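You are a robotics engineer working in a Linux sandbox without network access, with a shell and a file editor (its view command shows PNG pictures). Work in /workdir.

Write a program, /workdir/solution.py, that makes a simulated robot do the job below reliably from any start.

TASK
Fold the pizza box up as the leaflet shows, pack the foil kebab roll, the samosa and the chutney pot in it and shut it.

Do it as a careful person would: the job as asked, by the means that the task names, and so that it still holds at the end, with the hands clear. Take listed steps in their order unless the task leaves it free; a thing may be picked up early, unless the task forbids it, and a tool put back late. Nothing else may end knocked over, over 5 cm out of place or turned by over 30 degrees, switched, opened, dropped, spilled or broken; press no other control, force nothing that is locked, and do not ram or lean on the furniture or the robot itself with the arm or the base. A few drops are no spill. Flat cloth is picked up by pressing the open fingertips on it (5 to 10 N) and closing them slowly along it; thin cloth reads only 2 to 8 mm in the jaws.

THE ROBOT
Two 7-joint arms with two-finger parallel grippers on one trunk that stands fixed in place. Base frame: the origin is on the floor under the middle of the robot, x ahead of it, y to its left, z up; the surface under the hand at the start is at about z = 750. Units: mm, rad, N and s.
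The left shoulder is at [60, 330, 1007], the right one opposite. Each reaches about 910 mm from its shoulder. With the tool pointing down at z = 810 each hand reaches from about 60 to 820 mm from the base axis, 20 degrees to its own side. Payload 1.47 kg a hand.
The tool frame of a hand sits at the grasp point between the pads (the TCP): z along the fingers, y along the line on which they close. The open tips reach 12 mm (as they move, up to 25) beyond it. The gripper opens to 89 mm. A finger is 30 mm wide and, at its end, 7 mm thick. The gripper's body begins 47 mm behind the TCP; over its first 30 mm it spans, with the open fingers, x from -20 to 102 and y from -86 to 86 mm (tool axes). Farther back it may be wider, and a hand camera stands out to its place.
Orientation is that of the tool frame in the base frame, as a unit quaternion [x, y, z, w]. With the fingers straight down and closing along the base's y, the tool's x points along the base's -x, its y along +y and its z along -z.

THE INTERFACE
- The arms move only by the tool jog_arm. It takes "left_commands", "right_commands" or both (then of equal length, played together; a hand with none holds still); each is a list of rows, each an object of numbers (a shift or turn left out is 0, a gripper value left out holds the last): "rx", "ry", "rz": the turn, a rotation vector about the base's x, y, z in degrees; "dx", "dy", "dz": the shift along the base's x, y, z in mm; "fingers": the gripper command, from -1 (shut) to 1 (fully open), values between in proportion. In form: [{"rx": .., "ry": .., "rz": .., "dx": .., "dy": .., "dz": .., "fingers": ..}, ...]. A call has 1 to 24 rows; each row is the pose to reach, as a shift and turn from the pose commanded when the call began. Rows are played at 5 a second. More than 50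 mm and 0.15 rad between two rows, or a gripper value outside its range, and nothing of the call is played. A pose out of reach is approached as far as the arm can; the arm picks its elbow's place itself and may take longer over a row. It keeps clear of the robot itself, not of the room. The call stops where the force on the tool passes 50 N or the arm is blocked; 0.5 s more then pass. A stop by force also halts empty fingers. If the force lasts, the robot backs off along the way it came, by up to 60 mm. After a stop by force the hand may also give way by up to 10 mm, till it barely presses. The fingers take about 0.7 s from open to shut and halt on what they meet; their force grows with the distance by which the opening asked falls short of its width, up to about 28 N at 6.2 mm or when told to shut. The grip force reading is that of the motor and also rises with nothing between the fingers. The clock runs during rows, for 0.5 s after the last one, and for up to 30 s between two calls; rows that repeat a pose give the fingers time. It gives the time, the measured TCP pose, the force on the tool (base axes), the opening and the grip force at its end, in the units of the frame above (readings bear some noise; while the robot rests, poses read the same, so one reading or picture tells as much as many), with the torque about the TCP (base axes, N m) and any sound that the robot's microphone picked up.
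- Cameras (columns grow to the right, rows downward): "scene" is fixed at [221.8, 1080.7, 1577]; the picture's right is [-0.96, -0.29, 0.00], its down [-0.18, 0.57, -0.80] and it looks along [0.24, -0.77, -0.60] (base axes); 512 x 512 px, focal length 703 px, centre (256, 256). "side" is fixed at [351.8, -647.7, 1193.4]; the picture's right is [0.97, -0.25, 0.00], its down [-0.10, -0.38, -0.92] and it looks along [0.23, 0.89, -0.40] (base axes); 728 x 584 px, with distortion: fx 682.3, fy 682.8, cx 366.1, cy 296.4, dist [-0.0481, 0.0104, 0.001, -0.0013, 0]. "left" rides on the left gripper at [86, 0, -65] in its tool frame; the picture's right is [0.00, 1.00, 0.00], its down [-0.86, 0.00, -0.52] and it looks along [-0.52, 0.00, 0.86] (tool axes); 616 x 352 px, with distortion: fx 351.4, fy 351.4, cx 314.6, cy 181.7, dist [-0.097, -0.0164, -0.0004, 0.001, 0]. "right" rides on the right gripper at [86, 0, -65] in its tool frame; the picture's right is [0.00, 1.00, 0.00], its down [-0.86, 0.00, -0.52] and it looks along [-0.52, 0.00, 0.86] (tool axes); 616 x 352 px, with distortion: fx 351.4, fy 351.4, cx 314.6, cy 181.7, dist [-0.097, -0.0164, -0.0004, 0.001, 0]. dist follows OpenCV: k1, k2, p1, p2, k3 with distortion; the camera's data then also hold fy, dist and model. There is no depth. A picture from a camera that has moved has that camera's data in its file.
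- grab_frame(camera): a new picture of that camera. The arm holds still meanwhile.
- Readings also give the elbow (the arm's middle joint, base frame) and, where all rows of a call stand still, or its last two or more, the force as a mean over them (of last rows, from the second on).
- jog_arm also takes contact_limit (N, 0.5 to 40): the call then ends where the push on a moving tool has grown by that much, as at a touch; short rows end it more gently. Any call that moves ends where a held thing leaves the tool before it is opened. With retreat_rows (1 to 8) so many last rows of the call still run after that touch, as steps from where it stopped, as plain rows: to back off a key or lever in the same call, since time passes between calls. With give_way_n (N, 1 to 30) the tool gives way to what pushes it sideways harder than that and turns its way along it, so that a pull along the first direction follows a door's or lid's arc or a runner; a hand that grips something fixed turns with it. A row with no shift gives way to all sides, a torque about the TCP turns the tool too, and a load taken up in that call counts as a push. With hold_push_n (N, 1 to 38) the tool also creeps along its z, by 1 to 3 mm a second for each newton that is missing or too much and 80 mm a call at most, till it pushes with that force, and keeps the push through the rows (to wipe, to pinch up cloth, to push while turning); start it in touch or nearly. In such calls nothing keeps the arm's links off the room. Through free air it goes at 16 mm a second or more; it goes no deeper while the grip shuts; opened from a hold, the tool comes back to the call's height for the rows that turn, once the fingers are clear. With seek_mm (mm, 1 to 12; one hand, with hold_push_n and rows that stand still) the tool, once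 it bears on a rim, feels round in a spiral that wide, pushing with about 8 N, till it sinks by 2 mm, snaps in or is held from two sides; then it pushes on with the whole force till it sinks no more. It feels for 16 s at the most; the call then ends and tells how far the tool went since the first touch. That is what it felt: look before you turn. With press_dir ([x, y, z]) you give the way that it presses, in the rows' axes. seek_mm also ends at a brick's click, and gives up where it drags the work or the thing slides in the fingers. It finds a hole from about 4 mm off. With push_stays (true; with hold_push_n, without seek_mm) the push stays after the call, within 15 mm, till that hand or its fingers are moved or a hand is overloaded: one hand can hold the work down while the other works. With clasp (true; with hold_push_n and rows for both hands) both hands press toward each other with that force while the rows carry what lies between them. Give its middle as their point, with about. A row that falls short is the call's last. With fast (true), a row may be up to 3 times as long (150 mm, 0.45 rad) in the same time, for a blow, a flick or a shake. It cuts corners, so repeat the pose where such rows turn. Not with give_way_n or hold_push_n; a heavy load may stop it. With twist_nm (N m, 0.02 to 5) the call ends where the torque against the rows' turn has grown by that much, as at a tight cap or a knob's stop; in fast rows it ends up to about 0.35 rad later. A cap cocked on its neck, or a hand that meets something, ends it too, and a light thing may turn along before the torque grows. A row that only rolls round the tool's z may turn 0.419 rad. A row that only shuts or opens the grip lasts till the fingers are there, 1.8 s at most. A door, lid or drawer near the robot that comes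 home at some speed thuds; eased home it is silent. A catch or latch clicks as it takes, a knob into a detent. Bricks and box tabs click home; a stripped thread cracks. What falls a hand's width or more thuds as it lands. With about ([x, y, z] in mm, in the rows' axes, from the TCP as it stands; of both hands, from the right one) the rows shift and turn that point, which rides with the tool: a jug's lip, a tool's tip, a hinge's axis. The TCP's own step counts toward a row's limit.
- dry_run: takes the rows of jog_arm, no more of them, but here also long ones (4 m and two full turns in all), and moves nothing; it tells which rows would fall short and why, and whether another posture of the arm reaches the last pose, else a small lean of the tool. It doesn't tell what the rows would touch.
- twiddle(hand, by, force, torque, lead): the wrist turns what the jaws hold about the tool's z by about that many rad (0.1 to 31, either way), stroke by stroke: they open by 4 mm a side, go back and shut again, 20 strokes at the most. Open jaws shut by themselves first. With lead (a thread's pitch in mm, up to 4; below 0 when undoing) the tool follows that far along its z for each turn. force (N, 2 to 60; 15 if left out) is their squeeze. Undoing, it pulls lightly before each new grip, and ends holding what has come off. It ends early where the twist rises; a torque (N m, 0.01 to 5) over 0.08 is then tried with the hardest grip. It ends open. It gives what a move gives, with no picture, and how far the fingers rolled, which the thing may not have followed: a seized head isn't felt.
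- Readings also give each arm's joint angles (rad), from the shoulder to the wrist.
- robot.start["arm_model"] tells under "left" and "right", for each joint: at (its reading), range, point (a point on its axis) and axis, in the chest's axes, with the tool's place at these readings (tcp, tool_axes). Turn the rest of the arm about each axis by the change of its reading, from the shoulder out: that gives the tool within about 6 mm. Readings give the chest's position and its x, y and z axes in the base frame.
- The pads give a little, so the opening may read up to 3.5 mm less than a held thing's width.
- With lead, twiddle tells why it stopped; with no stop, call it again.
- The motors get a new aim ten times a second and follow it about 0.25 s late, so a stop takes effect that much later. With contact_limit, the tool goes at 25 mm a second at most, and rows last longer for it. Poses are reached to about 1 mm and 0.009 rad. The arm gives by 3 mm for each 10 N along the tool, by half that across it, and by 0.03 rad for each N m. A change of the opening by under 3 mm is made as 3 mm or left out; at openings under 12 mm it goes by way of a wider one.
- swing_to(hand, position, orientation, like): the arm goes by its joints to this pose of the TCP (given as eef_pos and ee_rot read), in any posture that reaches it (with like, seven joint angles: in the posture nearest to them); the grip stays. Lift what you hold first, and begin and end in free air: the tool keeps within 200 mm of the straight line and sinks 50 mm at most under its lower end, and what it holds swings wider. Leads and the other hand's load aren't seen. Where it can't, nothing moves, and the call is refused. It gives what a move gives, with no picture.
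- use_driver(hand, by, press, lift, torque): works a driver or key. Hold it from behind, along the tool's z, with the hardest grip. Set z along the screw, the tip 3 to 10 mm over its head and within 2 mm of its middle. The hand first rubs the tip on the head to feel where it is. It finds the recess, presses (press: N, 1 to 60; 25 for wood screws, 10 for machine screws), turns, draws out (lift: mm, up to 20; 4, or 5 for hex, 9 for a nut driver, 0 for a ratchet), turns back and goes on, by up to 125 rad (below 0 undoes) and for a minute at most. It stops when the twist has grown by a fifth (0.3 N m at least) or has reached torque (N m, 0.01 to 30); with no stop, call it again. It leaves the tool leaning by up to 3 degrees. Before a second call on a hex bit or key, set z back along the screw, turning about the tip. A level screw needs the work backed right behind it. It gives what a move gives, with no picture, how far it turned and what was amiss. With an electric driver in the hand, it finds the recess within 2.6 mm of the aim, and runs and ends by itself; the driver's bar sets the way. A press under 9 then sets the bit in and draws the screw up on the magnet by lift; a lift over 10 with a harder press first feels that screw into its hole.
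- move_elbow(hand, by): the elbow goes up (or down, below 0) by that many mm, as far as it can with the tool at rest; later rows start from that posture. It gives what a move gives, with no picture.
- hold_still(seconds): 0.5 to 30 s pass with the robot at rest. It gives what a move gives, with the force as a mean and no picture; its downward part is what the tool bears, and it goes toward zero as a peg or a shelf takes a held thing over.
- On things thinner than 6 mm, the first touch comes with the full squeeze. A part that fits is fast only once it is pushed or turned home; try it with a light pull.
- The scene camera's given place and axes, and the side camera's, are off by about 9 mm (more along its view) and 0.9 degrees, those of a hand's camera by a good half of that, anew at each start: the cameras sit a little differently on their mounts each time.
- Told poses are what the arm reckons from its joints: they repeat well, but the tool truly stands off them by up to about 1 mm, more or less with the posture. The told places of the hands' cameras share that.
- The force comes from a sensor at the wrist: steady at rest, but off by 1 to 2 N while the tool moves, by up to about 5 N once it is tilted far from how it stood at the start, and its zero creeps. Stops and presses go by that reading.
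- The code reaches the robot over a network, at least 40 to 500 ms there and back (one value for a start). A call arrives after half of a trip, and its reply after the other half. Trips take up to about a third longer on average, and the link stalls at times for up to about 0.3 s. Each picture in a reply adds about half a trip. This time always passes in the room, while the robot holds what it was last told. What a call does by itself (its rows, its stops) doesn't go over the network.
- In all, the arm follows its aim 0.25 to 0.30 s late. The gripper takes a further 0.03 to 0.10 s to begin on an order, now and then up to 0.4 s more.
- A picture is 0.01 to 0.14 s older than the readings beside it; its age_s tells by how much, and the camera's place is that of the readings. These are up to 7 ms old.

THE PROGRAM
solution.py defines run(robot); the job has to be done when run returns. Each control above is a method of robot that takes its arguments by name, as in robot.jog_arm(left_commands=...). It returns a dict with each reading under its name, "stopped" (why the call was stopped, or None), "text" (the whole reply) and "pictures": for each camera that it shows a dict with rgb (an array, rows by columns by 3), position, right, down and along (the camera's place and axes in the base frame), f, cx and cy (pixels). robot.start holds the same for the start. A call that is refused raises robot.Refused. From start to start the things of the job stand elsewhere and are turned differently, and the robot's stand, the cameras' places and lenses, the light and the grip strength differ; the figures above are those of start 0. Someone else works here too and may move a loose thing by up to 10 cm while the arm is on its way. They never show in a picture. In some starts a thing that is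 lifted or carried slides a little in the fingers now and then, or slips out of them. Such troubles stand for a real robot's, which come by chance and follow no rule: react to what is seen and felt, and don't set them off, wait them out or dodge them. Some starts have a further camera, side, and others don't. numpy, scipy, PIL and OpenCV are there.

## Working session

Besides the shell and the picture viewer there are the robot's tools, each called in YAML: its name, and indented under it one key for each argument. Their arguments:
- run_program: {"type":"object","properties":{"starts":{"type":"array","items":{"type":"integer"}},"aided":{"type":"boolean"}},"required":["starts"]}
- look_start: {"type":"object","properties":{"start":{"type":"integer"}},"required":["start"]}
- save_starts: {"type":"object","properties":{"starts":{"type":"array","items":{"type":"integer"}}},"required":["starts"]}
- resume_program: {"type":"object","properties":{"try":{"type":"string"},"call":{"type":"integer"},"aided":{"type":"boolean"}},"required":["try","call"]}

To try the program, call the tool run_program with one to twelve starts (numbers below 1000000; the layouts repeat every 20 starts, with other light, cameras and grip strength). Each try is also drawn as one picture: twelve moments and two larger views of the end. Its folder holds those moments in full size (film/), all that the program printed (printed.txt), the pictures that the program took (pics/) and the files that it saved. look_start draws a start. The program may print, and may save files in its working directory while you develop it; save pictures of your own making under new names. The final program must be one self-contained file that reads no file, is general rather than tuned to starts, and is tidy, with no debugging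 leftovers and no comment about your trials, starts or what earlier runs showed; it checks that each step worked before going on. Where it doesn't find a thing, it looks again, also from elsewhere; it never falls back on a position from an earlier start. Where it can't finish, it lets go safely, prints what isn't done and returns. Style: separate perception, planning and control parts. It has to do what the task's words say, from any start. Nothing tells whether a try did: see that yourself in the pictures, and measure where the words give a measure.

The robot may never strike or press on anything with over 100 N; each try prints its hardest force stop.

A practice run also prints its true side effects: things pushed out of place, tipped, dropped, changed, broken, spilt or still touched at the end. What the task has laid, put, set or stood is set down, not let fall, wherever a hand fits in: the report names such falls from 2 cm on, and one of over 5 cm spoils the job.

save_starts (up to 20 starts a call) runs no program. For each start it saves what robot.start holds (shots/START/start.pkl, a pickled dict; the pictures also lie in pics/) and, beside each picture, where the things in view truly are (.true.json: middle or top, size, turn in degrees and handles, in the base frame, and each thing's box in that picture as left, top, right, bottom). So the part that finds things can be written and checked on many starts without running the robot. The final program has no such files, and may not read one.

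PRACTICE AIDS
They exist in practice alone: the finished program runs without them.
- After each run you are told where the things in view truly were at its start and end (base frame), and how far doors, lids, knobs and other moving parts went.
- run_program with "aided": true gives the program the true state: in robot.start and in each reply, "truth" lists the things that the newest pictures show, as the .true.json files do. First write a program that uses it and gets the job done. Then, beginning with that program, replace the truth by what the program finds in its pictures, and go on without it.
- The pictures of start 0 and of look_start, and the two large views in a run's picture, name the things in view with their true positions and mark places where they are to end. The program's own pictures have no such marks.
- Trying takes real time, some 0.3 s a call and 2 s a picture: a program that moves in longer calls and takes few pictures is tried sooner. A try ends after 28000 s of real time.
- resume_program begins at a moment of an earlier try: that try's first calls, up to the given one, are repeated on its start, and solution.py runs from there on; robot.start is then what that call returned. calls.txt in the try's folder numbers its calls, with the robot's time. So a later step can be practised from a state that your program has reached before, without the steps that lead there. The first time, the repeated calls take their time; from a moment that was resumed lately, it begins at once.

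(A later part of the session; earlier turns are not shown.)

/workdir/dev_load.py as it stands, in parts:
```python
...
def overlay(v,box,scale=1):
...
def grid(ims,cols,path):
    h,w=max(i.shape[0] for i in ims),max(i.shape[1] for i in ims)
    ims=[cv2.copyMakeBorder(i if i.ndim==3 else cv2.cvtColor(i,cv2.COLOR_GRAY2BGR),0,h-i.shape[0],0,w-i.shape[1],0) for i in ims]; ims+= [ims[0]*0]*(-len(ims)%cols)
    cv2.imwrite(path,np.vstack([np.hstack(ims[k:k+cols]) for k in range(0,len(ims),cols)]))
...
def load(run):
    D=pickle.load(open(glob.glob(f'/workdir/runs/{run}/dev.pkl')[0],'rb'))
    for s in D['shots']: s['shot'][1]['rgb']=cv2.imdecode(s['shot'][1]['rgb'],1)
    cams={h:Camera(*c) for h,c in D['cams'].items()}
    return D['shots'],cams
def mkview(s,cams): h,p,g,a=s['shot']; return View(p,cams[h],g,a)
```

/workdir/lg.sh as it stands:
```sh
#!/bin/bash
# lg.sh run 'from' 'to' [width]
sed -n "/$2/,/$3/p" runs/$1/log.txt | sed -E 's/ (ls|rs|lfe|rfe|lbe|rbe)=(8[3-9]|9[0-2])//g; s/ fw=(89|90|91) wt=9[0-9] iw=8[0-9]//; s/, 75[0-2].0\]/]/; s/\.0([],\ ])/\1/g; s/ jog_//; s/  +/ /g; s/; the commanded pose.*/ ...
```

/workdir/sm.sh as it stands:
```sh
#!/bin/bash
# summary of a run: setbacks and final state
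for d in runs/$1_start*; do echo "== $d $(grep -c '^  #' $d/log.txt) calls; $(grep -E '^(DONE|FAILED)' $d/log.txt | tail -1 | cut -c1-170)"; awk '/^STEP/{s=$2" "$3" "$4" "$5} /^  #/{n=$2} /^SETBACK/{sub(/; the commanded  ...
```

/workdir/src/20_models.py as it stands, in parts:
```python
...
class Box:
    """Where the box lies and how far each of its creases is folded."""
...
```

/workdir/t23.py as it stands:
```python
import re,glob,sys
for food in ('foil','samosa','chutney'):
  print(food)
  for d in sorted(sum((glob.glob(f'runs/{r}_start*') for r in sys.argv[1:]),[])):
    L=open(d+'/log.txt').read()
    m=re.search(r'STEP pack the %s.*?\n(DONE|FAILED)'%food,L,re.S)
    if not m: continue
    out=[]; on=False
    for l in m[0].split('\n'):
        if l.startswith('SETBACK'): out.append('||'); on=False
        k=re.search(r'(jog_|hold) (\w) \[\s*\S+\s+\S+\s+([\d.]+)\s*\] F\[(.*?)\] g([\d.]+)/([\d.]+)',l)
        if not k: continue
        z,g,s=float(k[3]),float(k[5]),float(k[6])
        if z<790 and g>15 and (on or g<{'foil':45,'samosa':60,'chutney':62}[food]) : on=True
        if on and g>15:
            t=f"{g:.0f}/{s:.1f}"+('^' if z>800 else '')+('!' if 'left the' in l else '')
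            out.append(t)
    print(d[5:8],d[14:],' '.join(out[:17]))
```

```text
truly, parts that move: pizza box left front ear turns from 90 (shut) to 0 (open) degrees: -0 at the start, -74.3 to 151.5 on the way, 89.6 at the end; pizza box inner wall turns from 90 (shut) to 0 (open) degrees: -0 at the start, -0 to 110.1 on the way, 85.9 at the end; pizza box wall top turns from 90 (shut) to 0 (open) degrees: -0 at the start, -0 to 97 on the way, 93.3 at the end; pizza box front wall turns from 90 (shut) to 0 (open) degrees: -0 at the start, -0.1 to 90.6 on the way, 89.5 at the end; pizza box left back ear turns from 90 (shut) to 0 (open) degrees: 0 at the start, -74.3 to 150.9 on the way, 90 at the end; pizza box back wall turns from 90 (shut) to 0 (open) degrees: 0 at the start, -0.2 to 90.5 on the way, 90.5 at the end; pizza box left lid wing turns from 90 (shut) to 0 (open) degrees: 0 at the start, -2 to 94.4 on the way, 88 at the end; pizza box lid turns from 90 (shut) to 0 (open) degrees: 0 at the start, -1.3 to 91.6 on the way, 91.6 at the end
The box is packed and shut.

start 52: the program ran to its end; ended at 932 s after 573 calls; force stops 0; side effects: none; picture: runs/075_start52/film.png
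truly, at the start (base frame, mm): pizza box middle [559.0, 16.0, 751.0], turned 20.0 degrees; foil kebab roll middle [753.0, 15.0, 764.0], turned -86.0 degrees; pizza box inside top [558.0, 17.0, 753.0], turned 20.0 degrees; samosa middle [733.0, 162.0, 764.0], turned -9.0 degrees; chutney pot middle [727.0, -178.0, 764.0], turned -25.0 degrees; peach saucer middle [595.0, -295.0, 761.0], turned -90.0 degrees; jug lid middle [632.0, -502.0, 970.0], turned 28.0 degrees; pizza box inner wall middle [622.0, -155.0, 751.0], turned to -0.0 degrees (shut 90.0, open 0.0); toothpick holder middle [429.0, -261.0, 764.0], turned -46.0 degrees; pizza box wall top middle [612.0, -128.0, 751.0], turned to -0.0 degrees (shut 90.0, open 0.0); water jug middle [610.0, -514.0, 859.0], turned 28.0 degrees; pizza box left front ear middle [491.0, -140.0, 751.0], turned to -0.0 degrees (shut 90.0, open 0.0); holder cap middle [404.0, -284.0, 764.0], turned -49.0 degrees; pizza box front wall middle [602.0, -100.0, 751.0], turned to -0.0 degrees (shut 90.0, open 0.0); chicken scrap middle [780.0, -332.0, 765.0], turned -117.0 degrees; pizza box left lid wing middle [372.0, 207.0, 751.0], turned to 0.0 degrees (shut 90.0, open 0.0)
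truly, at the end (base frame, mm): pizza box middle [472.0, 2.0, 751.0], turned 13.0 degrees; foil kebab roll middle [506.0, 30.0, 767.0], turned -76.0 degrees; pizza box inside top [472.0, 4.0, 753.0], turned 13.0 degrees; samosa middle [421.0, 37.0, 767.0], turned 102.0 degrees; chutney pot middle [443.0, -29.0, 767.0], turned -132.0 degrees; holder cap middle [404.0, -284.0, 764.0], turned -49.0 degrees; toothpick holder middle [429.0, -261.0, 764.0], turned -46.0 degrees; pizza box left front ear middle [432.0, -103.0, 778.0], turned to 89.6 degrees (shut 90.0, open 0.0); pizza box wall top middle [493.0, -89.0, 804.0], turned to 93.5 degrees (shut 90.0, open 0.0); curry plate middle [446.0, -417.0, 764.0], turned -50.0 degrees; pizza box front wall middle [493.0, -92.0, 778.0], turned to 89.5 degrees (shut 90.0, open 0.0); pizza box inner wall middle [492.0, -86.0, 778.0], turned to 85.7 degrees (shut 90.0, open 0.0); pizza box lid flap middle [490.0, -79.0, 776.0], turned to 98.8 degrees (shut 90.0, open 0.0); jug lid middle [632.0, -502.0, 970.0], turned 28.0 degrees; pizza box left side middle [383.0, -18.0, 778.0], turned to 89.9 degrees (shut 90.0, open 0.0); pizza box left lid wing middle [386.0, -16.0, 780.0], turned to 88.1 degrees (shut 90.0, open 0.0)
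truly, parts that move: pizza box inner wall turns from 90 (shut) to 0 (open) degrees: -0 at the start, -0 to 109.2 on the way, 85.7 at the end; pizza box wall top turns from 90 (shut) to 0 (open) degrees: -0 at the start, -0 to 98 on the way, 93.5 at the end; pizza box left front ear turns from 90 (shut) to 0 (open) degrees: -0 at the start, -73.9 to 152.9 on the way, 89.6 at the end; pizza box front wall turns from 90 (shut) to 0 (open) degrees: -0 at the start, -0.1 to 90.6 on the way, 89.5 at the end; pizza box left lid wing turns from 90 (shut) to 0 (open) degrees: 0 at the start, 0 to 95.3 on the way, 88.1 at the end; pizza box lid turns from 90 (shut) to 0 (open) degrees: 0 at the start, -1.3 to 91.6 on the way, 91.6 at the end; pizza box left back ear turns from 90 (shut) to 0 (open) degrees: 0 at the start, -73.9 to 151.1 on the way, 90 at the end; pizza box lid flap turns from 90 (shut) to 0 (open) degrees: 0 at the start, 0 to 171.1 on the way, 98.8 at the end
The box is packed and shut.

start 54: the program ran to its end; ended at 1181 s after 591 calls; force stops 0; side effects: samosa was dropped, not set down; samosa was let fall 6 cm into its place; picture: runs/075_start54/film.png
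truly, at the start (base frame, mm): pizza box middle [439.0, -134.0, 751.0], turned 19.0 degrees; foil kebab roll middle [678.0, -57.0, 764.0], turned -90.0 degrees; pizza box inside top [438.0, -133.0, 753.0], turned 19.0 degrees; samosa middle [635.0, 132.0, 764.0], turned 44.0 degrees; chutney pot middle [671.0, -293.0, 764.0], turned 99.0 degrees; pizza box right lid wing middle [461.0, 132.0, 751.0], turned to 0.0 degrees (shut 90.0, open 0.0); pizza box lid middle [360.0, 94.0, 751.0], turned to 0.0 degrees (shut 90.0, open 0.0); pizza box right back ear middle [511.0, 20.0, 751.0], turned to 0.0 degrees (shut 90.0, open 0.0); pizza box back wall middle [399.0, -18.0, 751.0], turned to -0.0 degrees (shut 90.0, open 0.0); pizza box lid flap middle [323.0, 201.0, 751.0], turned to 0.0 degrees (shut 90.0, open 0.0); pizza box left lid wing middle [257.0, 62.0, 751.0], turned to 0.0 degrees (shut 90.0, open 0.0); pizza box left front ear middle [367.0, -288.0, 751.0], turned to -0.0 degrees (shut 90.0, open 0.0); toothpick holder middle [379.0, -361.0, 764.0], turned -46.0 degrees; pizza box front wall middle [479.0, -251.0, 751.0], turned to -0.0 degrees (shut 90.0, open 0.0); pizza box left side middle [327.0, -173.0, 751.0], turned to 0.0 degrees (shut 90.0, open 0.0); holder cap middle [354.0, -384.0, 764.0], turned -49.0 degrees
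truly, at the end (base frame, mm): pizza box middle [414.0, -42.0, 751.0], turned 8.0 degrees; foil kebab roll middle [453.0, -20.0, 767.0], turned -81.0 degrees; pizza box inside top [414.0, -41.0, 753.0], turned 8.0 degrees; samosa middle [480.0, 32.0, 767.0], turned -93.0 degrees; chutney pot middle [671.0, -293.0, 764.0], turned 99.0 degrees; pizza box lid flap middle [373.0, 254.0, 870.0], turned to 97.9 degrees (shut 90.0, open 0.0); pizza box left lid wing middle [283.0, 166.0, 828.0], turned to 48.4 degrees (shut 90.0, open 0.0); pizza box lid middle [383.0, 183.0, 813.0], turned to -1.0 degrees (shut 90.0, open 0.0); pizza box wall top middle [427.0, -135.0, 804.0], turned to 93.7 degrees (shut 90.0, open 0.0); pizza box right lid wing middle [483.0, 194.0, 829.0], turned to 49.1 degrees (shut 90.0, open 0.0); pizza box left front ear middle [365.0, -143.0, 778.0], turned to 89.6 degrees (shut 90.0, open 0.0); toothpick holder middle [379.0, -361.0, 764.0], turned -46.0 degrees; holder cap middle [354.0, -384.0, 764.0], turned -49.0 degrees; pizza box front wall middle [427.0, -138.0, 778.0], turned to 89.5 degrees (shut 90.0, open 0.0); pizza box inner wall middle [426.0, -131.0, 778.0], turned to 85.5 degrees (shut 90.0, open 0.0); pizza box right front ear middle [488.0, -126.0, 777.0], turned to 89.6 degrees (shut 90.0, open 0.0)
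truly, parts that move: pizza box right lid wing turns from 90 (shut) to 0 (open) degrees: 0 at the start, 0 to 95.6 on the way, 49.1 at the end; pizza box lid turns from 90 (shut) to 0 (open) degrees: 0 at the start, -1 to 5.5 on the way, -1 at the end; pizza box right back ear turns from 90 (shut) to 0 (open) degrees: 0 at the start, -76.3 to 157.4 on the way, 87.1 at the end; pizza box back wall turns from 90 (shut) to 0 (open) degrees: -0 at the start, -0.1 to 72.1 on the way, 25.7 at the end; pizza box lid flap turns from 90 (shut) to 0 (open) degrees: 0 at the start, 0 to 167.8 on the way, 97.9 at the end; pizza box left lid wing turns from 90 (shut) to 0 (open) degrees: 0 at the start, -1.9 to 96.4 on the way, 48.4 at the end; pizza box left front ear turns from 90 (shut) to 0 (open) degrees: -0 at the start, -75.6 to 149.7 on the way, 89.6 at the end; pizza box front wall turns from 90 (shut) to 0 (open) degrees: -0 at the start, -0 to 90.5 on the way, 89.5 at the end
Setback in the step 'fold the other side up': swing_to was refused: it found no way there; nothing moved
Setback in the step 'pack the samosa': the samosa is not in the fingers
Setback in the step 'pack the samosa': the samosa was lost from sight
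Setback in the step 'pack the samosa': stopped in row 3 (left hand): the force on the tool changed by as much as was asked; the commanded pose now lies on the row's line, as far along as the tool got
Not done: pack the samosa; pack the chutney pot; shut the lid

start 61: the program ran to its end; ended at 1128 s after 587 calls; force stops 0; side effects: none; picture: runs/075_start61/film.png
truly, at the start (base frame, mm): pizza box middle [376.0, 47.0, 751.0], turned 10.0 degrees; foil kebab roll middle [610.0, -5.0, 764.0], turned -96.0 degrees; pizza box inside top [376.0, 48.0, 753.0], turned 10.0 degrees; samosa middle [550.0, 303.0, 764.0], turned 11.0 degrees; chutney pot middle [626.0, -111.0, 764.0], turned -73.0 degrees; pizza box right lid wing middle [438.0, 307.0, 751.0], turned to 0.0 degrees (shut 90.0, open 0.0); pizza box right back ear middle [470.0, 189.0, 751.0], turned to 0.0 degrees (shut 90.0, open 0.0); pizza box lid middle [332.0, 284.0, 751.0], turned to 0.0 degrees (shut 90.0, open 0.0); pizza box back wall middle [354.0, 168.0, 751.0], turned to 0.0 degrees (shut 90.0, open 0.0); tumbler middle [580.0, 445.0, 796.0], turned -90.0 degrees; pizza box lid flap middle [312.0, 396.0, 751.0], turned to 0.0 degrees (shut 90.0, open 0.0); bread crumb middle [660.0, 300.0, 752.0], turned -90.0 degrees; pizza box right side middle [492.0, 68.0, 751.0], turned to 0.0 degrees (shut 90.0, open 0.0); pizza box left lid wing middle [226.0, 268.0, 751.0], turned to 0.0 degrees (shut 90.0, open 0.0); pizza box front wall middle [398.0, -74.0, 751.0], turned to -0.0 degrees (shut 90.0, open 0.0); pizza box wall top middle [403.0, -104.0, 751.0], turned to -0.0 degrees (shut 90.0, open 0.0)
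truly, at the end (base frame, mm): pizza box middle [394.0, -55.0, 751.0], turned 9.0 degrees; foil kebab roll middle [428.0, -25.0, 767.0], turned -82.0 degrees; pizza box inside top [394.0, -53.0, 753.0], turned 9.0 degrees; samosa middle [348.0, -11.0, 767.0], turned 38.0 degrees; chutney pot middle [363.0, -85.0, 767.0], turned -94.0 degrees; jug lid middle [532.0, -452.0, 970.0], turned 28.0 degrees; pizza box wall top middle [409.0, -147.0, 804.0], turned to 93.5 degrees (shut 90.0, open 0.0); holder cap middle [304.0, -234.0, 764.0], turned -49.0 degrees; toothpick holder middle [329.0, -211.0, 764.0], turned -46.0 degrees; pizza box left front ear middle [347.0, -156.0, 778.0], turned to 89.6 degrees (shut 90.0, open 0.0); curry plate middle [346.0, -367.0, 764.0], turned -50.0 degrees; pizza box front wall middle [409.0, -150.0, 778.0], turned to 89.5 degrees (shut 90.0, open 0.0); pizza box inner wall middle [408.0, -143.0, 778.0], turned to 85.7 degrees (shut 90.0, open 0.0); pizza box lid flap middle [407.0, -136.0, 776.0], turned to 99.5 degrees (shut 90.0, open 0.0); water jug middle [510.0, -464.0, 859.0], turned 28.0 degrees; pizza box right front ear middle [470.0, -137.0, 778.0], turned to 89.6 degrees (shut 90.0, open 0.0)
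truly, parts that move: pizza box right lid wing turns from 90 (shut) to 0 (open) degrees: 0 at the start, 0 to 96.2 on the way, 88 at the end; pizza box right back ear turns from 90 (shut) to 0 (open) degrees: 0 at the start, -76.8 to 157.3 on the way, 90 at the end; pizza box lid turns from 90 (shut) to 0 (open) degrees: 0 at the start, -1 to 91.5 on the way, 91.5 at the end; pizza box back wall turns from 90 (shut) to 0 (open) degrees: 0 at the start, -0.2 to 90.5 on the way, 90.5 at the end; pizza box lid flap turns from 90 (shut) to 0 (open) degrees: 0 at the start, 0 to 170.2 on the way, 99.5 at the end; pizza box right side turns from 90 (shut) to 0 (open) degrees: 0 at the start, 0 to 160.6 on the way, 89.9 at the end; pizza box left lid wing turns from 90 (shut) to 0 (open) degrees: 0 at the start, 0 to 97.3 on the way, 88 at the end; pizza box front wall turns from 90 (shut) to 0 (open) degrees: -0 at the start, -0 to 90.6 on the way, 89.5 at the end
The box is packed and shut.

start 71: the program ran to its end; ended at 1068 s after 617 calls; force stops 0; side effects: none; picture: runs/075_start71/film.png
truly, at the start (base frame, mm): pizza box middle [419.0, 198.0, 751.0], turned 11.0 degrees; foil kebab roll middle [636.0, 44.0, 764.0], turned 90.0 degrees; pizza box inside top [419.0, 200.0, 753.0], turned 11.0 degrees; samosa middle [635.0, 177.0, 764.0], turned -11.0 degrees; chutney pot middle [596.0, -63.0, 764.0], turned -40.0 degrees; peach saucer middle [495.0, -195.0, 761.0], turned -90.0 degrees; pizza box inner wall middle [456.0, 19.0, 751.0], turned to -0.0 degrees (shut 90.0, open 0.0); pizza box right back ear middle [511.0, 342.0, 751.0], turned to 0.0 degrees (shut 90.0, open 0.0); pizza box back wall middle [395.0, 319.0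, 751.0], turned to 0.0 degrees (shut 90.0, open 0.0); pizza box wall top middle [450.0, 48.0, 751.0], turned to -0.0 degrees (shut 90.0, open 0.0); pizza box right lid wing middle [477.0, 459.0, 751.0], turned to 0.0 degrees (shut 90.0, open 0.0); tumbler middle [580.0, 495.0, 796.0], turned -90.0 degrees; toothpick holder middle [329.0, -161.0, 764.0], turned -46.0 degrees; pizza box front wall middle [444.0, 77.0, 751.0], turned to -0.0 degrees (shut 90.0, open 0.0); pizza box lid middle [372.0, 435.0, 751.0], turned to 0.0 degrees (shut 90.0, open 0.0); pizza box right side middle [535.0, 221.0, 751.0], turned to -0.0 degrees (shut 90.0, open 0.0)
truly, at the end (base frame, mm): pizza box middle [430.0, 5.0, 751.0], turned 25.0 degrees; foil kebab roll middle [453.0, 35.0, 767.0], turned 115.0 degrees; pizza box inside top [429.0, 6.0, 753.0], turned 25.0 degrees; samosa middle [377.0, 37.0, 767.0], turned -5.0 degrees; chutney pot middle [407.0, -31.0, 767.0], turned -106.0 degrees; jug lid middle [532.0, -402.0, 970.0], turned 28.0 degrees; curry plate middle [346.0, -317.0, 764.0], turned -50.0 degrees; water jug middle [510.0, -414.0, 859.0], turned 28.0 degrees; holder cap middle [305.0, -184.0, 764.0], turned -49.0 degrees; toothpick holder middle [329.0, -161.0, 764.0], turned -46.0 degrees; pizza box left front ear middle [414.0, -106.0, 778.0], turned to 89.6 degrees (shut 90.0, open 0.0); pizza box wall top middle [470.0, -80.0, 804.0], turned to 93.5 degrees (shut 90.0, open 0.0); peach saucer middle [495.0, -195.0, 761.0], turned -90.0 degrees; pizza box front wall middle [471.0, -83.0, 778.0], turned to 89.5 degrees (shut 90.0, open 0.0); pizza box left side middle [347.0, -35.0, 778.0], turned to 89.6 degrees (shut 90.0, open 0.0); pizza box left lid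 wing middle [350.0, -31.0, 781.0], turned to 88.0 degrees (shut 90.0, open 0.0)
truly, parts that move: pizza box inner wall turns from 90 (shut) to 0 (open) degrees: -0 at the start, -0 to 108.8 on the way, 85.7 at the end; pizza box right back ear turns from 90 (shut) to 0 (open) degrees: 0 at the start, -77 to 153.4 on the way, 90 at the end; pizza box back wall turns from 90 (shut) to 0 (open) degrees: 0 at the start, -0.2 to 90.5 on the way, 90.5 at the end; pizza box wall top turns from 90 (shut) to 0 (open) degrees: -0 at the start, -0 to 97.7 on the way, 93.5 at the end; pizza box right lid wing turns from 90 (shut) to 0 (open) degrees: 0 at the start, 0 to 96.6 on the way, 88 at the end; pizza box front wall turns from 90 (shut) to 0 (open) degrees: -0 at the start, -0 to 90.6 on the way, 89.5 at the end; pizza box lid turns from 90 (shut) to 0 (open) degrees: 0 at the start, -1.3 to 91.2 on the way, 91.2 at the end; pizza box right side turns from 90 (shut) to 0 (open) degrees: -0 at the start, -0 to 160.6 on the way, 89.7 at the end
Setback in the step 'shut the lid': the box was not made out
The box is packed and shut.

start 69: the program ran to its end; ended at 984 s after 575 calls; force stops 0; side effects: none; picture: runs/075_start69/film.png
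truly, at the start (base frame, mm): pizza box middle [553.0, 40.0, 751.0], turned 32.0 degrees; foil kebab roll middle [770.0, 19.0, 764.0], turned -73.0 degrees; pizza box inside top [552.0, 41.0, 753.0], turned 32.0 degrees; samosa middle [772.0, 133.0, 764.0], turned 25.0 degrees; chutney pot middle [761.0, -175.0, 764.0], turned -90.0 degrees; pizza box left front ear middle [516.0, -126.0, 751.0], turned to -0.0 degrees (shut 90.0, open 0.0); pizza box lid middle [426.0, 245.0, 751.0], turned to 0.0 degrees (shut 90.0, open 0.0); pizza box back wall middle [488.0, 145.0, 751.0], turned to 0.0 degrees (shut 90.0, open 0.0); pizza box left side middle [452.0, -22.0, 751.0], turned to 0.0 degrees (shut 90.0, open 0.0); pizza box left lid wing middle [332.0, 192.0, 751.0], turned to 0.0 degrees (shut 90.0, open 0.0); toothpick holder middle [479.0, -311.0, 764.0], turned -46.0 degrees; pizza box left back ear middle [388.0, 82.0, 751.0], turned to 0.0 degrees (shut 90.0, open 0.0); holder cap middle [454.0, -334.0, 764.0], turned -49.0 degrees; pizza box right lid wing middle [516.0, 305.0, 751.0], turned to 0.0 degrees (shut 90.0, open 0.0); pizza box right back ear middle [589.0, 206.0, 751.0], turned to 0.0 degrees (shut 90.0, open 0.0); pizza box lid flap middle [367.0, 342.0, 751.0], turned to 0.0 degrees (shut 90.0, open 0.0)
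truly, at the end (base frame, mm): pizza box middle [533.0, 97.0, 751.0], turned 21.0 degrees; foil kebab roll middle [561.0, 128.0, 767.0], turned -69.0 degrees; pizza box inside top [532.0, 98.0, 753.0], turned 21.0 degrees; samosa middle [485.0, 133.0, 767.0], turned -10.0 degrees; chutney pot middle [506.0, 61.0, 767.0], turned 170.0 degrees; holder cap middle [454.0, -334.0, 764.0], turned -49.0 degrees; toothpick holder middle [479.0, -311.0, 764.0], turned -46.0 degrees; pizza box left back ear middle [442.0, 162.0, 778.0], turned to 90.0 degrees (shut 90.0, open 0.0); pizza box back wall middle [499.0, 187.0, 778.0], turned to 90.5 degrees (shut 90.0, open 0.0); pizza box right back ear middle [558.0, 206.0, 778.0], turned to 90.0 degrees (shut 90.0, open 0.0); curry plate middle [496.0, -467.0, 764.0], turned -50.0 degrees; pizza box lid middle [531.0, 101.0, 801.0], turned to 91.5 degrees (shut 90.0, open 0.0); pizza box left lid wing middle [450.0, 68.0, 780.0], turned to 88.0 degrees (shut 90.0, open 0.0); pizza box left side middle [447.0, 65.0, 778.0], turned to 89.9 degrees (shut 90.0, open 0.0); pizza box left front ear middle [508.0, -12.0, 778.0], turned to 89.6 degrees (shut 90.0, open 0.0)
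truly, parts that move: pizza box left front ear turns from 90 (shut) to 0 (open) degrees: -0 at the start, -72.9 to 150.2 on the way, 89.6 at the end; pizza box lid turns from 90 (shut) to 0 (open) degrees: 0 at the start, -1.3 to 91.5 on the way, 91.5 at the end; pizza box back wall turns from 90 (shut) to 0 (open) degrees: 0 at the start, -0.1 to 90.5 on the way, 90.5 at the end; pizza box left side turns from 90 (shut) to 0 (open) degrees: 0 at the start, 0 to 159.3 on the way, 89.9 at the end; pizza box left lid wing turns from 90 (shut) to 0 (open) degrees: 0 at the start, -2.4 to 94.1 on the way, 88 at the end; pizza box left back ear turns from 90 (shut) to 0 (open) degrees: 0 at the start, -72.9 to 152.1 on the way, 90 at the end; pizza box right lid wing turns from 90 (shut) to 0 (open) degrees: 0 at the start, 0 to 97.4 on the way, 88 at the end; pizza box right back ear turns from 90 (shut) to 0 (open) degrees: 0 at the start, -75.7 to 151.8 on the way, 90 at the end
The box is packed and shut.

start 76: the program ran to its end; ended at 1212 s after 615 calls; force stops 0; side effects: none; picture: runs/075_start76/film.png
truly, at the start (base frame, mm): pizza box middle [477.0, -36.0, 751.0], turned 24.0 degrees; foil kebab roll middle [684.0, -3.0, 764.0], turned 77.0 degrees; pizza box inside top [476.0, -35.0, 753.0], turned 24.0 degrees; samosa middle [639.0, 243.0, 764.0], turned 158.0 degrees; chutney pot middle [695.0, -126.0, 764.0], turned -148.0 degrees; pizza box right lid wing middle [477.0, 231.0, 751.0], turned to 0.0 degrees (shut 90.0, open 0.0); pizza box lid middle [380.0, 185.0, 751.0], turned to 0.0 degrees (shut 90.0, open 0.0); pizza box lid flap middle [335.0, 289.0, 751.0], turned to 0.0 degrees (shut 90.0, open 0.0);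 pizza box right back ear middle [536.0, 124.0, 751.0], turned to 0.0 degrees (shut 90.0, open 0.0); pizza box back wall middle [427.0, 77.0, 751.0], turned to -0.0 degrees (shut 90.0, open 0.0); pizza box left side middle [369.0, -84.0, 751.0], turned to 0.0 degrees (shut 90.0, open 0.0); pizza box left front ear middle [418.0, -196.0, 751.0], turned to -0.0 degrees (shut 90.0, open 0.0); tumbler middle [630.0, 395.0, 796.0], turned -90.0 degrees; toothpick holder middle [379.0, -261.0, 764.0], turned -46.0 degrees; pizza box left lid wing middle [280.0, 145.0, 751.0], turned to 0.0 degrees (shut 90.0, open 0.0); holder cap middle [354.0, -284.0, 764.0], turned -49.0 degrees
truly, at the end (base frame, mm): pizza box middle [419.0, -48.0, 751.0], turned 10.0 degrees; foil kebab roll middle [451.0, -19.0, 767.0], turned 100.0 degrees; pizza box inside top [418.0, -47.0, 753.0], turned 10.0 degrees; samosa middle [382.0, -8.0, 767.0], turned -80.0 degrees; chutney pot middle [389.0, -79.0, 767.0], turned -173.0 degrees; holder cap middle [354.0, -284.0, 764.0], turned -49.0 degrees; toothpick holder middle [379.0, -261.0, 764.0], turned -46.0 degrees; pizza box wall top middle [435.0, -140.0, 804.0], turned to 93.4 degrees (shut 90.0, open 0.0); pizza box left front ear middle [374.0, -151.0, 778.0], turned to 89.6 degrees (shut 90.0, open 0.0); pizza box front wall middle [436.0, -144.0, 778.0], turned to 89.5 degrees (shut 90.0, open 0.0); pizza box inner wall middle [434.0, -137.0, 778.0], turned to 85.8 degrees (shut 90.0, open 0.0); pizza box lid flap middle [433.0, -129.0, 777.0], turned to 99.5 degrees (shut 90.0, open 0.0); curry plate middle [396.0, -417.0, 764.0], turned -50.0 degrees; jug lid middle [582.0, -502.0, 970.0], turned 28.0 degrees; pizza box left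 lid wing middle [332.0, -62.0, 780.0], turned to 88.0 degrees (shut 90.0, open 0.0); pizza box left side middle [328.0, -65.0, 778.0], turned to 89.9 degrees (shut 90.0, open 0.0)
truly, parts that move: pizza box right lid wing turns from 90 (shut) to 0 (open) degrees: 0 at the start, 0 to 97.8 on the way, 88 at the end; pizza box lid turns from 90 (shut) to 0 (open) degrees: 0 at the start, -1 to 91.5 on the way, 91.5 at the end; pizza box lid flap turns from 90 (shut) to 0 (open) degrees: 0 at the start, 0 to 169.9 on the way, 99.5 at the end; pizza box right back ear turns from 90 (shut) to 0 (open) degrees: 0 at the start, -76.1 to 172 on the way, 98.5 at the end; pizza box back wall turns from 90 (shut) to 0 (open) degrees: -0 at the start, -0.1 to 90.5 on the way, 90.5 at the end; pizza box left side turns from 90 (shut) to 0 (open) degrees: 0 at the start, 0 to 159.5 on the way, 89.9 at the end; pizza box left front ear turns from 90 (shut) to 0 (open) degrees: -0 at the start, -73.4 to 151.6 on the way, 89.6 at the end; pizza box left lid wing turns from 90 (shut) to 0 (open) degrees: 0 at the start, 0 to 93.9 on the way, 88 at the end
Setback in the step 'fold the back ears in': the box was not made out
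The box is packed and shut.
```

```bash
cd /workdir; ./sm.sh 075 | grep -v "^== .*DONE shut" | cut -c1-230; grep -h -B1 "SETBACK the left hand fell short" runs/075_start48/log.txt | grep -v SETB | sed -E 's/ jog_//; s/ ls=.*iw=8.//' | cut -c1-400; python3 t23.py 075 | grep -v chut | head -27 | cut -c1-120
```

```text
   #123 fold the back ears: stopped in row 11 (right hand): the force on the tool passed its limit at 50 N[2049, 1781, 1159, 1156, 1133] [fold_ears]
   #389 fold the lid's left: the finger slipped off the flaps end  [fold_flap, prise]
   #482 pack the foil kebab: stopped in row 9 (left hand): the force on the tool changed by as much as was asked[2049, 1869, 1885, 1584, 1159, 1156, 1133] [pack, transfer, pick]
   #490 pack the samosa call: the samosa is not in the fingers  [pack, transfer, carry_along, carry, tighten]
== runs/075_start48 425 calls; FAILED fold the lid's left wing up [[460.0, -52.0, 752.0] 0.0 ls=90 rs=90 lfe=90 rfe=90 lbe=86 rbe=88 fw=90 wt=94 iw=86 lf=99 rlw=48]
   #413 fold the lid's left: the left hand fell short of its aim  [fold_flap, lower, lower]
   #446 fold the lid's left: the left hand fell short of its aim  [fold_flap, lower, lower]
   #478 fold the lid's left: the left hand fell short of its aim  [fold_flap, lower, lower]
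== runs/075_start54 503 calls; FAILED pack the samosa [[414.0, -42.0, 751.0] 8.0 ls=90 rs=91 lfe=90 rfe=90 lbe=87 rbe=87 fw=90 wt=94 iw=86 bw=26 l=-1 lf=98 llw=48 rlw=49]
   #60 fold the other side: swing_to was refused: it found no way there; nothing moved  [fold_second_side, fold_flap, settle_box, take_by_wall, bring, park, swing, act, call, call]
   #506 pack the samosa call: the samosa is not in the fingers  [pack, transfer, carry_along, carry, tighten]
   #547 pack the samosa call: the samosa was lost from sight  [pack, transfer, close_in]
   #588 pack the samosa call: stopped in row 3 (left hand): the force on the tool changed by as much as was asked[2049, 1869, 1885, 1584, 1159, 1156, 1133] [pack, transfer, pick]
   #579 shut the lid call: the box was not made out  [shut_lid, swing_lid_over, follow]
   #126 fold the back ears: the box was not made out  [fold_ears, follow]
  # 413 741.8 l [304.1 206.1 807.1] F[0.1 0.  0. ] g0.0/18.0 (r F[10.3 -0.5 31.1]) [[460.0, -52.0, 752.0] 0.0 lf=99 rlw=48] left hand out of reach, approached as far as the arm can: row 4 (row 4: the arm would meet the robot's body; short by 5.0 mm and 0.0 rad)
--
  # 446 806.4 l [305.  206.3 810.3] F[0.4 0.1 0.1] g0.0/18.5 (r F[ 9.7 -0.2 30.8]) [[460.0, -52.0, 752.0] 0.0 lf=99 rlw=48] left hand out of reach, approached as far as the arm can: row 3 (row 3: the arm would meet the robot's body; short by 5.0 mm and 0.0 rad)
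--
  # 478 870.5 l [303.7 206.  807.2] F[0.2 0.  0.1] g0.0/18.0 (r F[ 9.8 -0.3 31. ]) [[460.0, -52.0, 752.0] 0.0 lf=99 rlw=48] left hand out of reach, approached as far as the arm can: row 4 (row 4: the arm would meet the robot's body; short by 5.0 mm and 0.0 rad)
foil
075 43 40/0.4 31/2.5 32/3.0 32/3.0^ 32/3.0^ 32/2.7^ 32/3.3^ 32/2.4 32/2.8 32/3.0 32/3.0 32/3.3 32/2.5 31/3.1 48/0.2 48/0
075 44 || 40/0.1 32/2.7 32/2.9 32/3.2^ 32/2.5^ 32/2.9^ 32/3.0^ 32/2.6 32/3.0 32/2.3 32/2.1 32/3.3 32/2.7 32/2.7 48/0.1 4
075 46 40/0.1 31/3.2 31/2.8 31/2.8^ 31/2.9^ 31/2.1^ 32/2.9^ 32/2.5 31/2.2 31/2.3 32/2.7 32/3.1 31/3.5 31/3.2 48/0.2 48/0
075 47 40/0.0 32/2.9 32/3.2 32/3.0^ 32/3.0^ 32/2.7^ 32/3.0^ 32/2.7 32/3.3 32/3.0 32/3.3 32/3.1 32/3.1 31/2.1 48/0.0 48/0
075 50 40/0.1 32/3.6 31/3.4 31/3.1^ 31/3.2^ 31/2.7^ 31/3.0^ 31/3.3 31/2.9 31/3.2 31/3.4 31/2.8 32/3.1 48/0.0 48/0.0^ 48/
075 52 40/1.0 32/2.8 32/2.6 32/2.7^ 32/3.4^ 32/2.8^ 32/2.4^ 32/3.1^ 32/2.7 32/3.3 32/2.8 32/2.5 32/2.6 32/3.1 48/0.1 48/
075 54 40/0.3 32/2.6 32/2.5 32/3.0^ 32/3.0^ 32/3.1^ 32/2.4^ 32/2.8 32/2.3 32/2.7 32/2.6 32/3.0 32/3.2 32/2.7 48/0.0 48/0
075 61 40/0.1 32/2.5 32/2.5 32/2.7^ 32/3.1^ 32/2.8^ 32/3.0^ 32/3.3^ 32/3.0 32/2.3 32/3.1 32/2.9 32/2.4 32/2.7 48/0.0 48/
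075 69 40/0.3 32/2.9 32/2.6 32/2.6^ 32/2.6^ 32/2.9^ 32/3.1^ 32/2.4^ 32/2.5 32/2.9 32/3.0 32/3.0 32/3.4 32/3.2 48/0.1 48/
075 71 40/0.5 32/3.2 32/2.8 32/3.3^ 32/2.9^ 32/2.9^ 32/2.9^ 32/3.1 32/2.5 32/2.7 32/3.0 32/2.7 32/3.0 32/2.9 48/0.1 48/0
075 76 40/0.1 32/2.8 32/3.4 32/2.5^ 32/2.7^ 32/3.1^ 32/3.2^ 32/2.7 32/2.6 32/2.8 32/2.7 32/3.3 32/2.4 32/2.8 48/0.1 48/0
samosa
075 43 57/0.1 48/0.4 46/7.3 46/6.9 46/7.2^ 46/7.1^ 46/7.6^ 46/7.0^ 46/7.1 46/6.4 46/7.4 46/7.6 46/6.6 46/7.3 46/7.3 61/0
075 44 57/0.1 48/0.7! 48/0.4 46/7.0 46/6.7 46/6.8^ 46/6.7^ 46/7.2^ 46/7.0^ 46/6.3^ 46/6.8 46/6.6 46/7.0 46/7.1 46/7.0 46
075 46 57/0.1 47/4.2 47/3.9 47/4.2^ 47/4.0^ 47/4.4^ 47/4.3 47/4.2 47/4.2 47/4.6 47/4.3 47/3.6 47/4.0 47/4.1 61/0.0 61/0.
075 47 57/0.1 48/1.6! 48/1.5 48/1.5 48/1.6^ 47/0.0^ 44/0.0^ || 57/0.1 48/1.7! 48/1.5 48/1.4 48/1.7^ 48/0.8^ 46/6.2^ 46/6
075 50 57/0.0 49/0.0! 47/3.2 47/3.1 47/2.9^ 47/2.7^ 47/2.6^ 47/2.7 47/2.8 47/3.2 47/3.0 47/3.2 47/3.6 47/2.8 47/3.4 61/0
075 52 57/0.0 48/0.5 46/8.0 46/7.7 46/7.9^ 46/7.7^ 46/7.7^ 46/8.5^ 46/8.2 46/7.7 46/8.0 46/7.8 46/7.6 46/7.6 46/8.3 61/0
075 54 57/0.1 46/0.2 45/4.8 45/4.6^ 45/3.9^ 45/4.4^ 42/0.0^! 42/0.0^ 42/0.0^ || || ||
075 61 57/0.0 46/14.8 47/2.6! 47/1.6 47/2.3^ 47/2.0^ 47/1.8^ 47/1.9 47/2.1 47/1.9 47/2.6 47/2.2 47/1.9 47/2.6 47/2.1 61/
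075 69 57/0.1 48/1.8 48/1.2 46/6.1 46/6.6^ 46/6.2^ 46/6.6^ 46/6.3^ 46/6.0 46/5.8 46/6.0 46/6.5 46/6.1 46/6.1 46/6.6 61/0
075 71 57/0.0 48/1.9 48/2.5 48/2.0^ 48/2.5^ 48/2.9^ 48/2.6 48/2.4 48/2.4 48/2.1 48/2.6 48/2.3 48/1.4 48/2.3 61/0.1 61/0.
075 76 57/0.0 47/1.2! 48/1.6 48/1.7 48/2.1^ 48/1.5^ 48/2.2^ 48/1.5 48/1.5 48/1.4 48/2.2 48/1.8 48/1.8 48/1.7 48/1.4 61/0
075 43 59/0.0 51/6.1! 59/0.2! 51/1.9! 51/14.5! 51/1.9! 51/2.8 51/2.7 51/2.6^ 51/2.4^ 51/2.0^ 51/2.2 51/2.5 51/2.5 51/2.5
075 44 59/0.1 51/3.2! 51/3.8 51/3.5 51/3.4^ 51/2.9^ 51/3.0^ 51/3.3 51/3.1 51/3.2 51/2.9 51/3.3 51/3.3 51/3.0 51/1.9 63/0
075 46 59/0.1 51/14.3! 51/3.0! 51/2.1! 51/2.9! 51/12.8! 51/11.6! 51/10.7! 51/8.8! 51/24.4! 51/17.1! 51/2.9! 51/14.4! 51/
```

```bash
cd /workdir && sed -n '/STEP pack the samosa/,/FAILED/p' runs/075_start54/log.txt | grep -v "FIT\|swin\|kebab\|chutney" | sed -E 's/ jog_//; s/  +/ /g; s/\[\[[^]]*\][^]]*\]//; s/; the commanded.*//; s/line \[.*//' | grep -v " l .* r " | cut -c1-130 | head -40; ./lg.sh 075_start43 '# 119 ' '# 124 ' 210 | grep -v SETB
```

```text
STEP pack the samosa call 490 cpu 24
FOOD 59 samosa s=0.94 [637. 126.] 45 ([635.0, 132.0, 764.0], 44.0, 0)
 # 494 984.7 r [624.9 123.4 828.4] F[ 0.5 0.2 -0.7] g71.0/0.1 
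FOOD 60 samosa s=0.90 [636.5 127. ] 43 ([635.0, 132.0, 764.0], 44.0, 0)
 # 496 987.6 r [606. 129.8 835.7] F[ 0.3 0.7 -0.7] g71.0/0.2 
 # 497 990.5 r [623.5 130.3 788.7] F[ 0.2 0. -0.6] g71.0/0.1 
 # 498 992.3 r [624.4 130.5 785.9] F[ 0.8 0.1 -0.5] g57.3/0.1 
 # 499 993.6 r [624.4 130.5 786. ] F[ 0.6 0. -0.5] g46.4/0.2 
 # 500 994.8 r [624.3 130.5 786.1] F[ 0.6 -0.2 -0.2] g45.1/4.8 
 # 501 996.3 r [623.4 130.3 801.2] F[ 0.7 0.3 -0.9] g44.8/4.6 
 # 502 997.9 r [618.4 130.8 859.6] F[ 0.3 0.5 -1.3] g44.8/3.9 
 # 503 1000.1 r [493.1 64.9 861.3] F[ 0.7 0.3 -1. ] g44.8/4.4 
 # 504 1002.1 r [454.2 46.6 861.9] F[ 0.1 -0.2 -0.9] g42.2/0.0  right hand out of reach, approached as far as the arm can: row 5 (
 # 505 1003.2 r [454.1 46.8 862.1] F[ 0.3 -0.4 -0.9] g42.2/0.0 
 # 506 1005.9 r [623.8 130.9 859.3] F[ 0.6 -0.3 -1.1] g42.2/0.0 
SETBACK the samosa is not in the fingers 
 # 507 1007.2 r [623.6 131.3 859.3] F[ 0.4 -0.1 -1. ] g56.3/0.1 
 # 508 1008.5 r [624.2 131.5 938.4] F[ 0.4 0.7 -0.9] g56.3/0.1 
FOOD 66 samosa s=0.37 [481.5 29. ] 56 ([480.0, 32.0, 767.0], -93.0, 97)
FOOD 67 samosa s=0.73 [475.2 25.8] 90 ([480.0, 32.0, 767.0], -93.0, 97)
 # 526 1046.9 l [482.6 32.3 939.9] F[ 0.1 -0.3 0.4] g0.0/17.6 
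FOOD 68 samosa s=0.73 [477.8 25.8] 14 ([480.0, 32.0, 767.0], -93.0, 97)
 # 529 1053.3 l [465.2 28.9 939.8] F[ 0.2 -0.4 0.6] g0.0/18.7 
FOOD 69 samosa s=0.77 [480.9 27. ] 54 ([480.0, 32.0, 767.0], -93.0, 97)
 # 532 1060.7 l [481. 27.4 940. ] F[-0.2 -0.1 0.7] g0.0/17.7 
FOOD 70 samosa s=0.73 [469.8 26.2] 101 ([480.0, 32.0, 767.0], -93.0, 97)
 # 536 1069.5 r [469.2 21.6 829.4] F[ 0.4 -0.1 -0.8] g70.7/0.1 
FOOD 71 samosa s=0.61 [466. 22.5] 0 ([480.0, 32.0, 767.0], -93.0, 97)
 # 538 1073.1 r [470. 21.4 940.2] F[ 0.3 0.6 -0.6] g70.7/0.1 
FOOD 72 samosa s=0.90 [482.5 25.8] 38 ([480.0, 32.0, 767.0], -93.0, 97)
 # 543 1084.7 l [462.9 31.6 939.6] F[ 0.1 -0.3 0.8] g0.0/17.6 
FOOD 73 samosa s=0.71 [466.6 27.8] 101 ([480.0, 32.0, 767.0], -93.0, 97)
 # 547 1096.1 r [470.1 24. 827. ] F[ 0.5 0.3 -0.9] g70.7/0.0 
FOOD 74 samosa s=0.57 [462.7 19.5] 0 ([480.0, 32.0, 767.0], -93.0, 97)
SETBACK the samosa was lost from sight 
 # 549 1099.0 r [470.1 24. 826.9] F[ 0.5 0.3 -1.2] g84.8/0.1 
 # 550 1100.6 r [469.4 23.7 939.8] F[-0.1 0.2 -1.3] g84.8/0.1 
FOOD 80 samosa s=0.38 [481.5 29. ] 56 ([480.0, 32.0, 767.0], -93.0, 97)
FOOD 81 samosa s=0.74 [475.2 25.8] 90 ([480.0, 32.0, 767.0], -93.0, 97)
 # 568 1137.1 l [482.6 31.6 940.5] F[ 0. -0.1 0.8] g0.0/17.9 
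```

```bash
cd /workdir && grep -B4 "SETBACK the box was not made" runs/075_start71/log.txt runs/075_start76/log.txt -h | grep -v SETB | sed -E 's/ jog_//; s/ ls=.*iw=8.//' | cut -c1-220; grep -B2 "SETBACK swing_to" runs/075_start54/log.txt | cut -c1-150; cat > t27.py <<'E'
from dev_load import *
import sys
ims=[]
for spec in sys.argv[1:]:
    run,ids=spec.split(':'); shots,cams=load(run)
    for i in ids.split(','):
        s=shots[int(i)]; v=mkview(s,cams); ims.append(overlay(v,Box(*s['box'])))
grid(ims,2,'v.png')
E
```

```text
FIT 74 q=0.82 err 0.4 -1.4 -0.6 bw=87/64.7 l=45/41.0
  # 579 1008.3 l [537.3   9.  836.9] F[3.7 1.5 0.9] g0.0/18.3 r [343.1 -81.4 835.7] F[-3.8 -0.6  0.2] g0.0/17.9 [[423.0, 1.0, 751.0] 25.0 bw=65 l=72 lf=99 llw=92 rlw=92]
FIT 76 q=0.47 err -0.9 -0.5 -1.1 bw=86/64.7 l=79/72.2
FIT 76 q=0.37 err 0.4 -0.8 0.8 bw=88/64.7 l=79/72.2
--
  # 126 272.7 l [535.8 223.9 944.2] F[-0.5 -0.6  0.1] g0.0/19.6 (r F[-2.7 -6.2 17.8]) [[426.0, 77.0, 751.0] 8.0 ls=90 rs=83 lfe=-39 rfe=-40 lbe=-39 rbe=99 fw=1]
FIT 18 q=0.05 err 6.2 24.0 -10.0 ls=89/89.7 lfe=-38/-38.9 lbe=-41/-38.8 rs=95/82.8 rfe=-38/-40.4 rbe=86/99.1
FIT 18 q=0.46 err -7.7 57.2 1.1 ls=88/89.7 lfe=-38/-38.9 lbe=-41/-38.8 rs=95/82.8 rfe=-38/-40.4 rbe=86/99.1
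FIT 18 q=0.44 err -6.9 51.0 0.7 ls=88/89.7 lfe=-37/-38.9 lbe=-41/-38.8 rs=95/82.8 rfe=-38/-40.4 rbe=-28/99.1
  # 59 121.9 jog_ r [ 479.3 -127.1  939.6] F[-0.1 -0.1 -0.6] g0.0/15.9 [[441.0, -134.0, 751.0] 19.0 ls=94 lfe=-41 lbe=-41]
  # 60 REFUSED swing_to was refused: it found no way there; nothing moved
SETBACK swing_to was refused: it found no way there; nothing moved line [2049, 1734, 1741, 1711, 1688, 1218, 1208, 1199, 1103, 2001, 1100] ['logged', 
```

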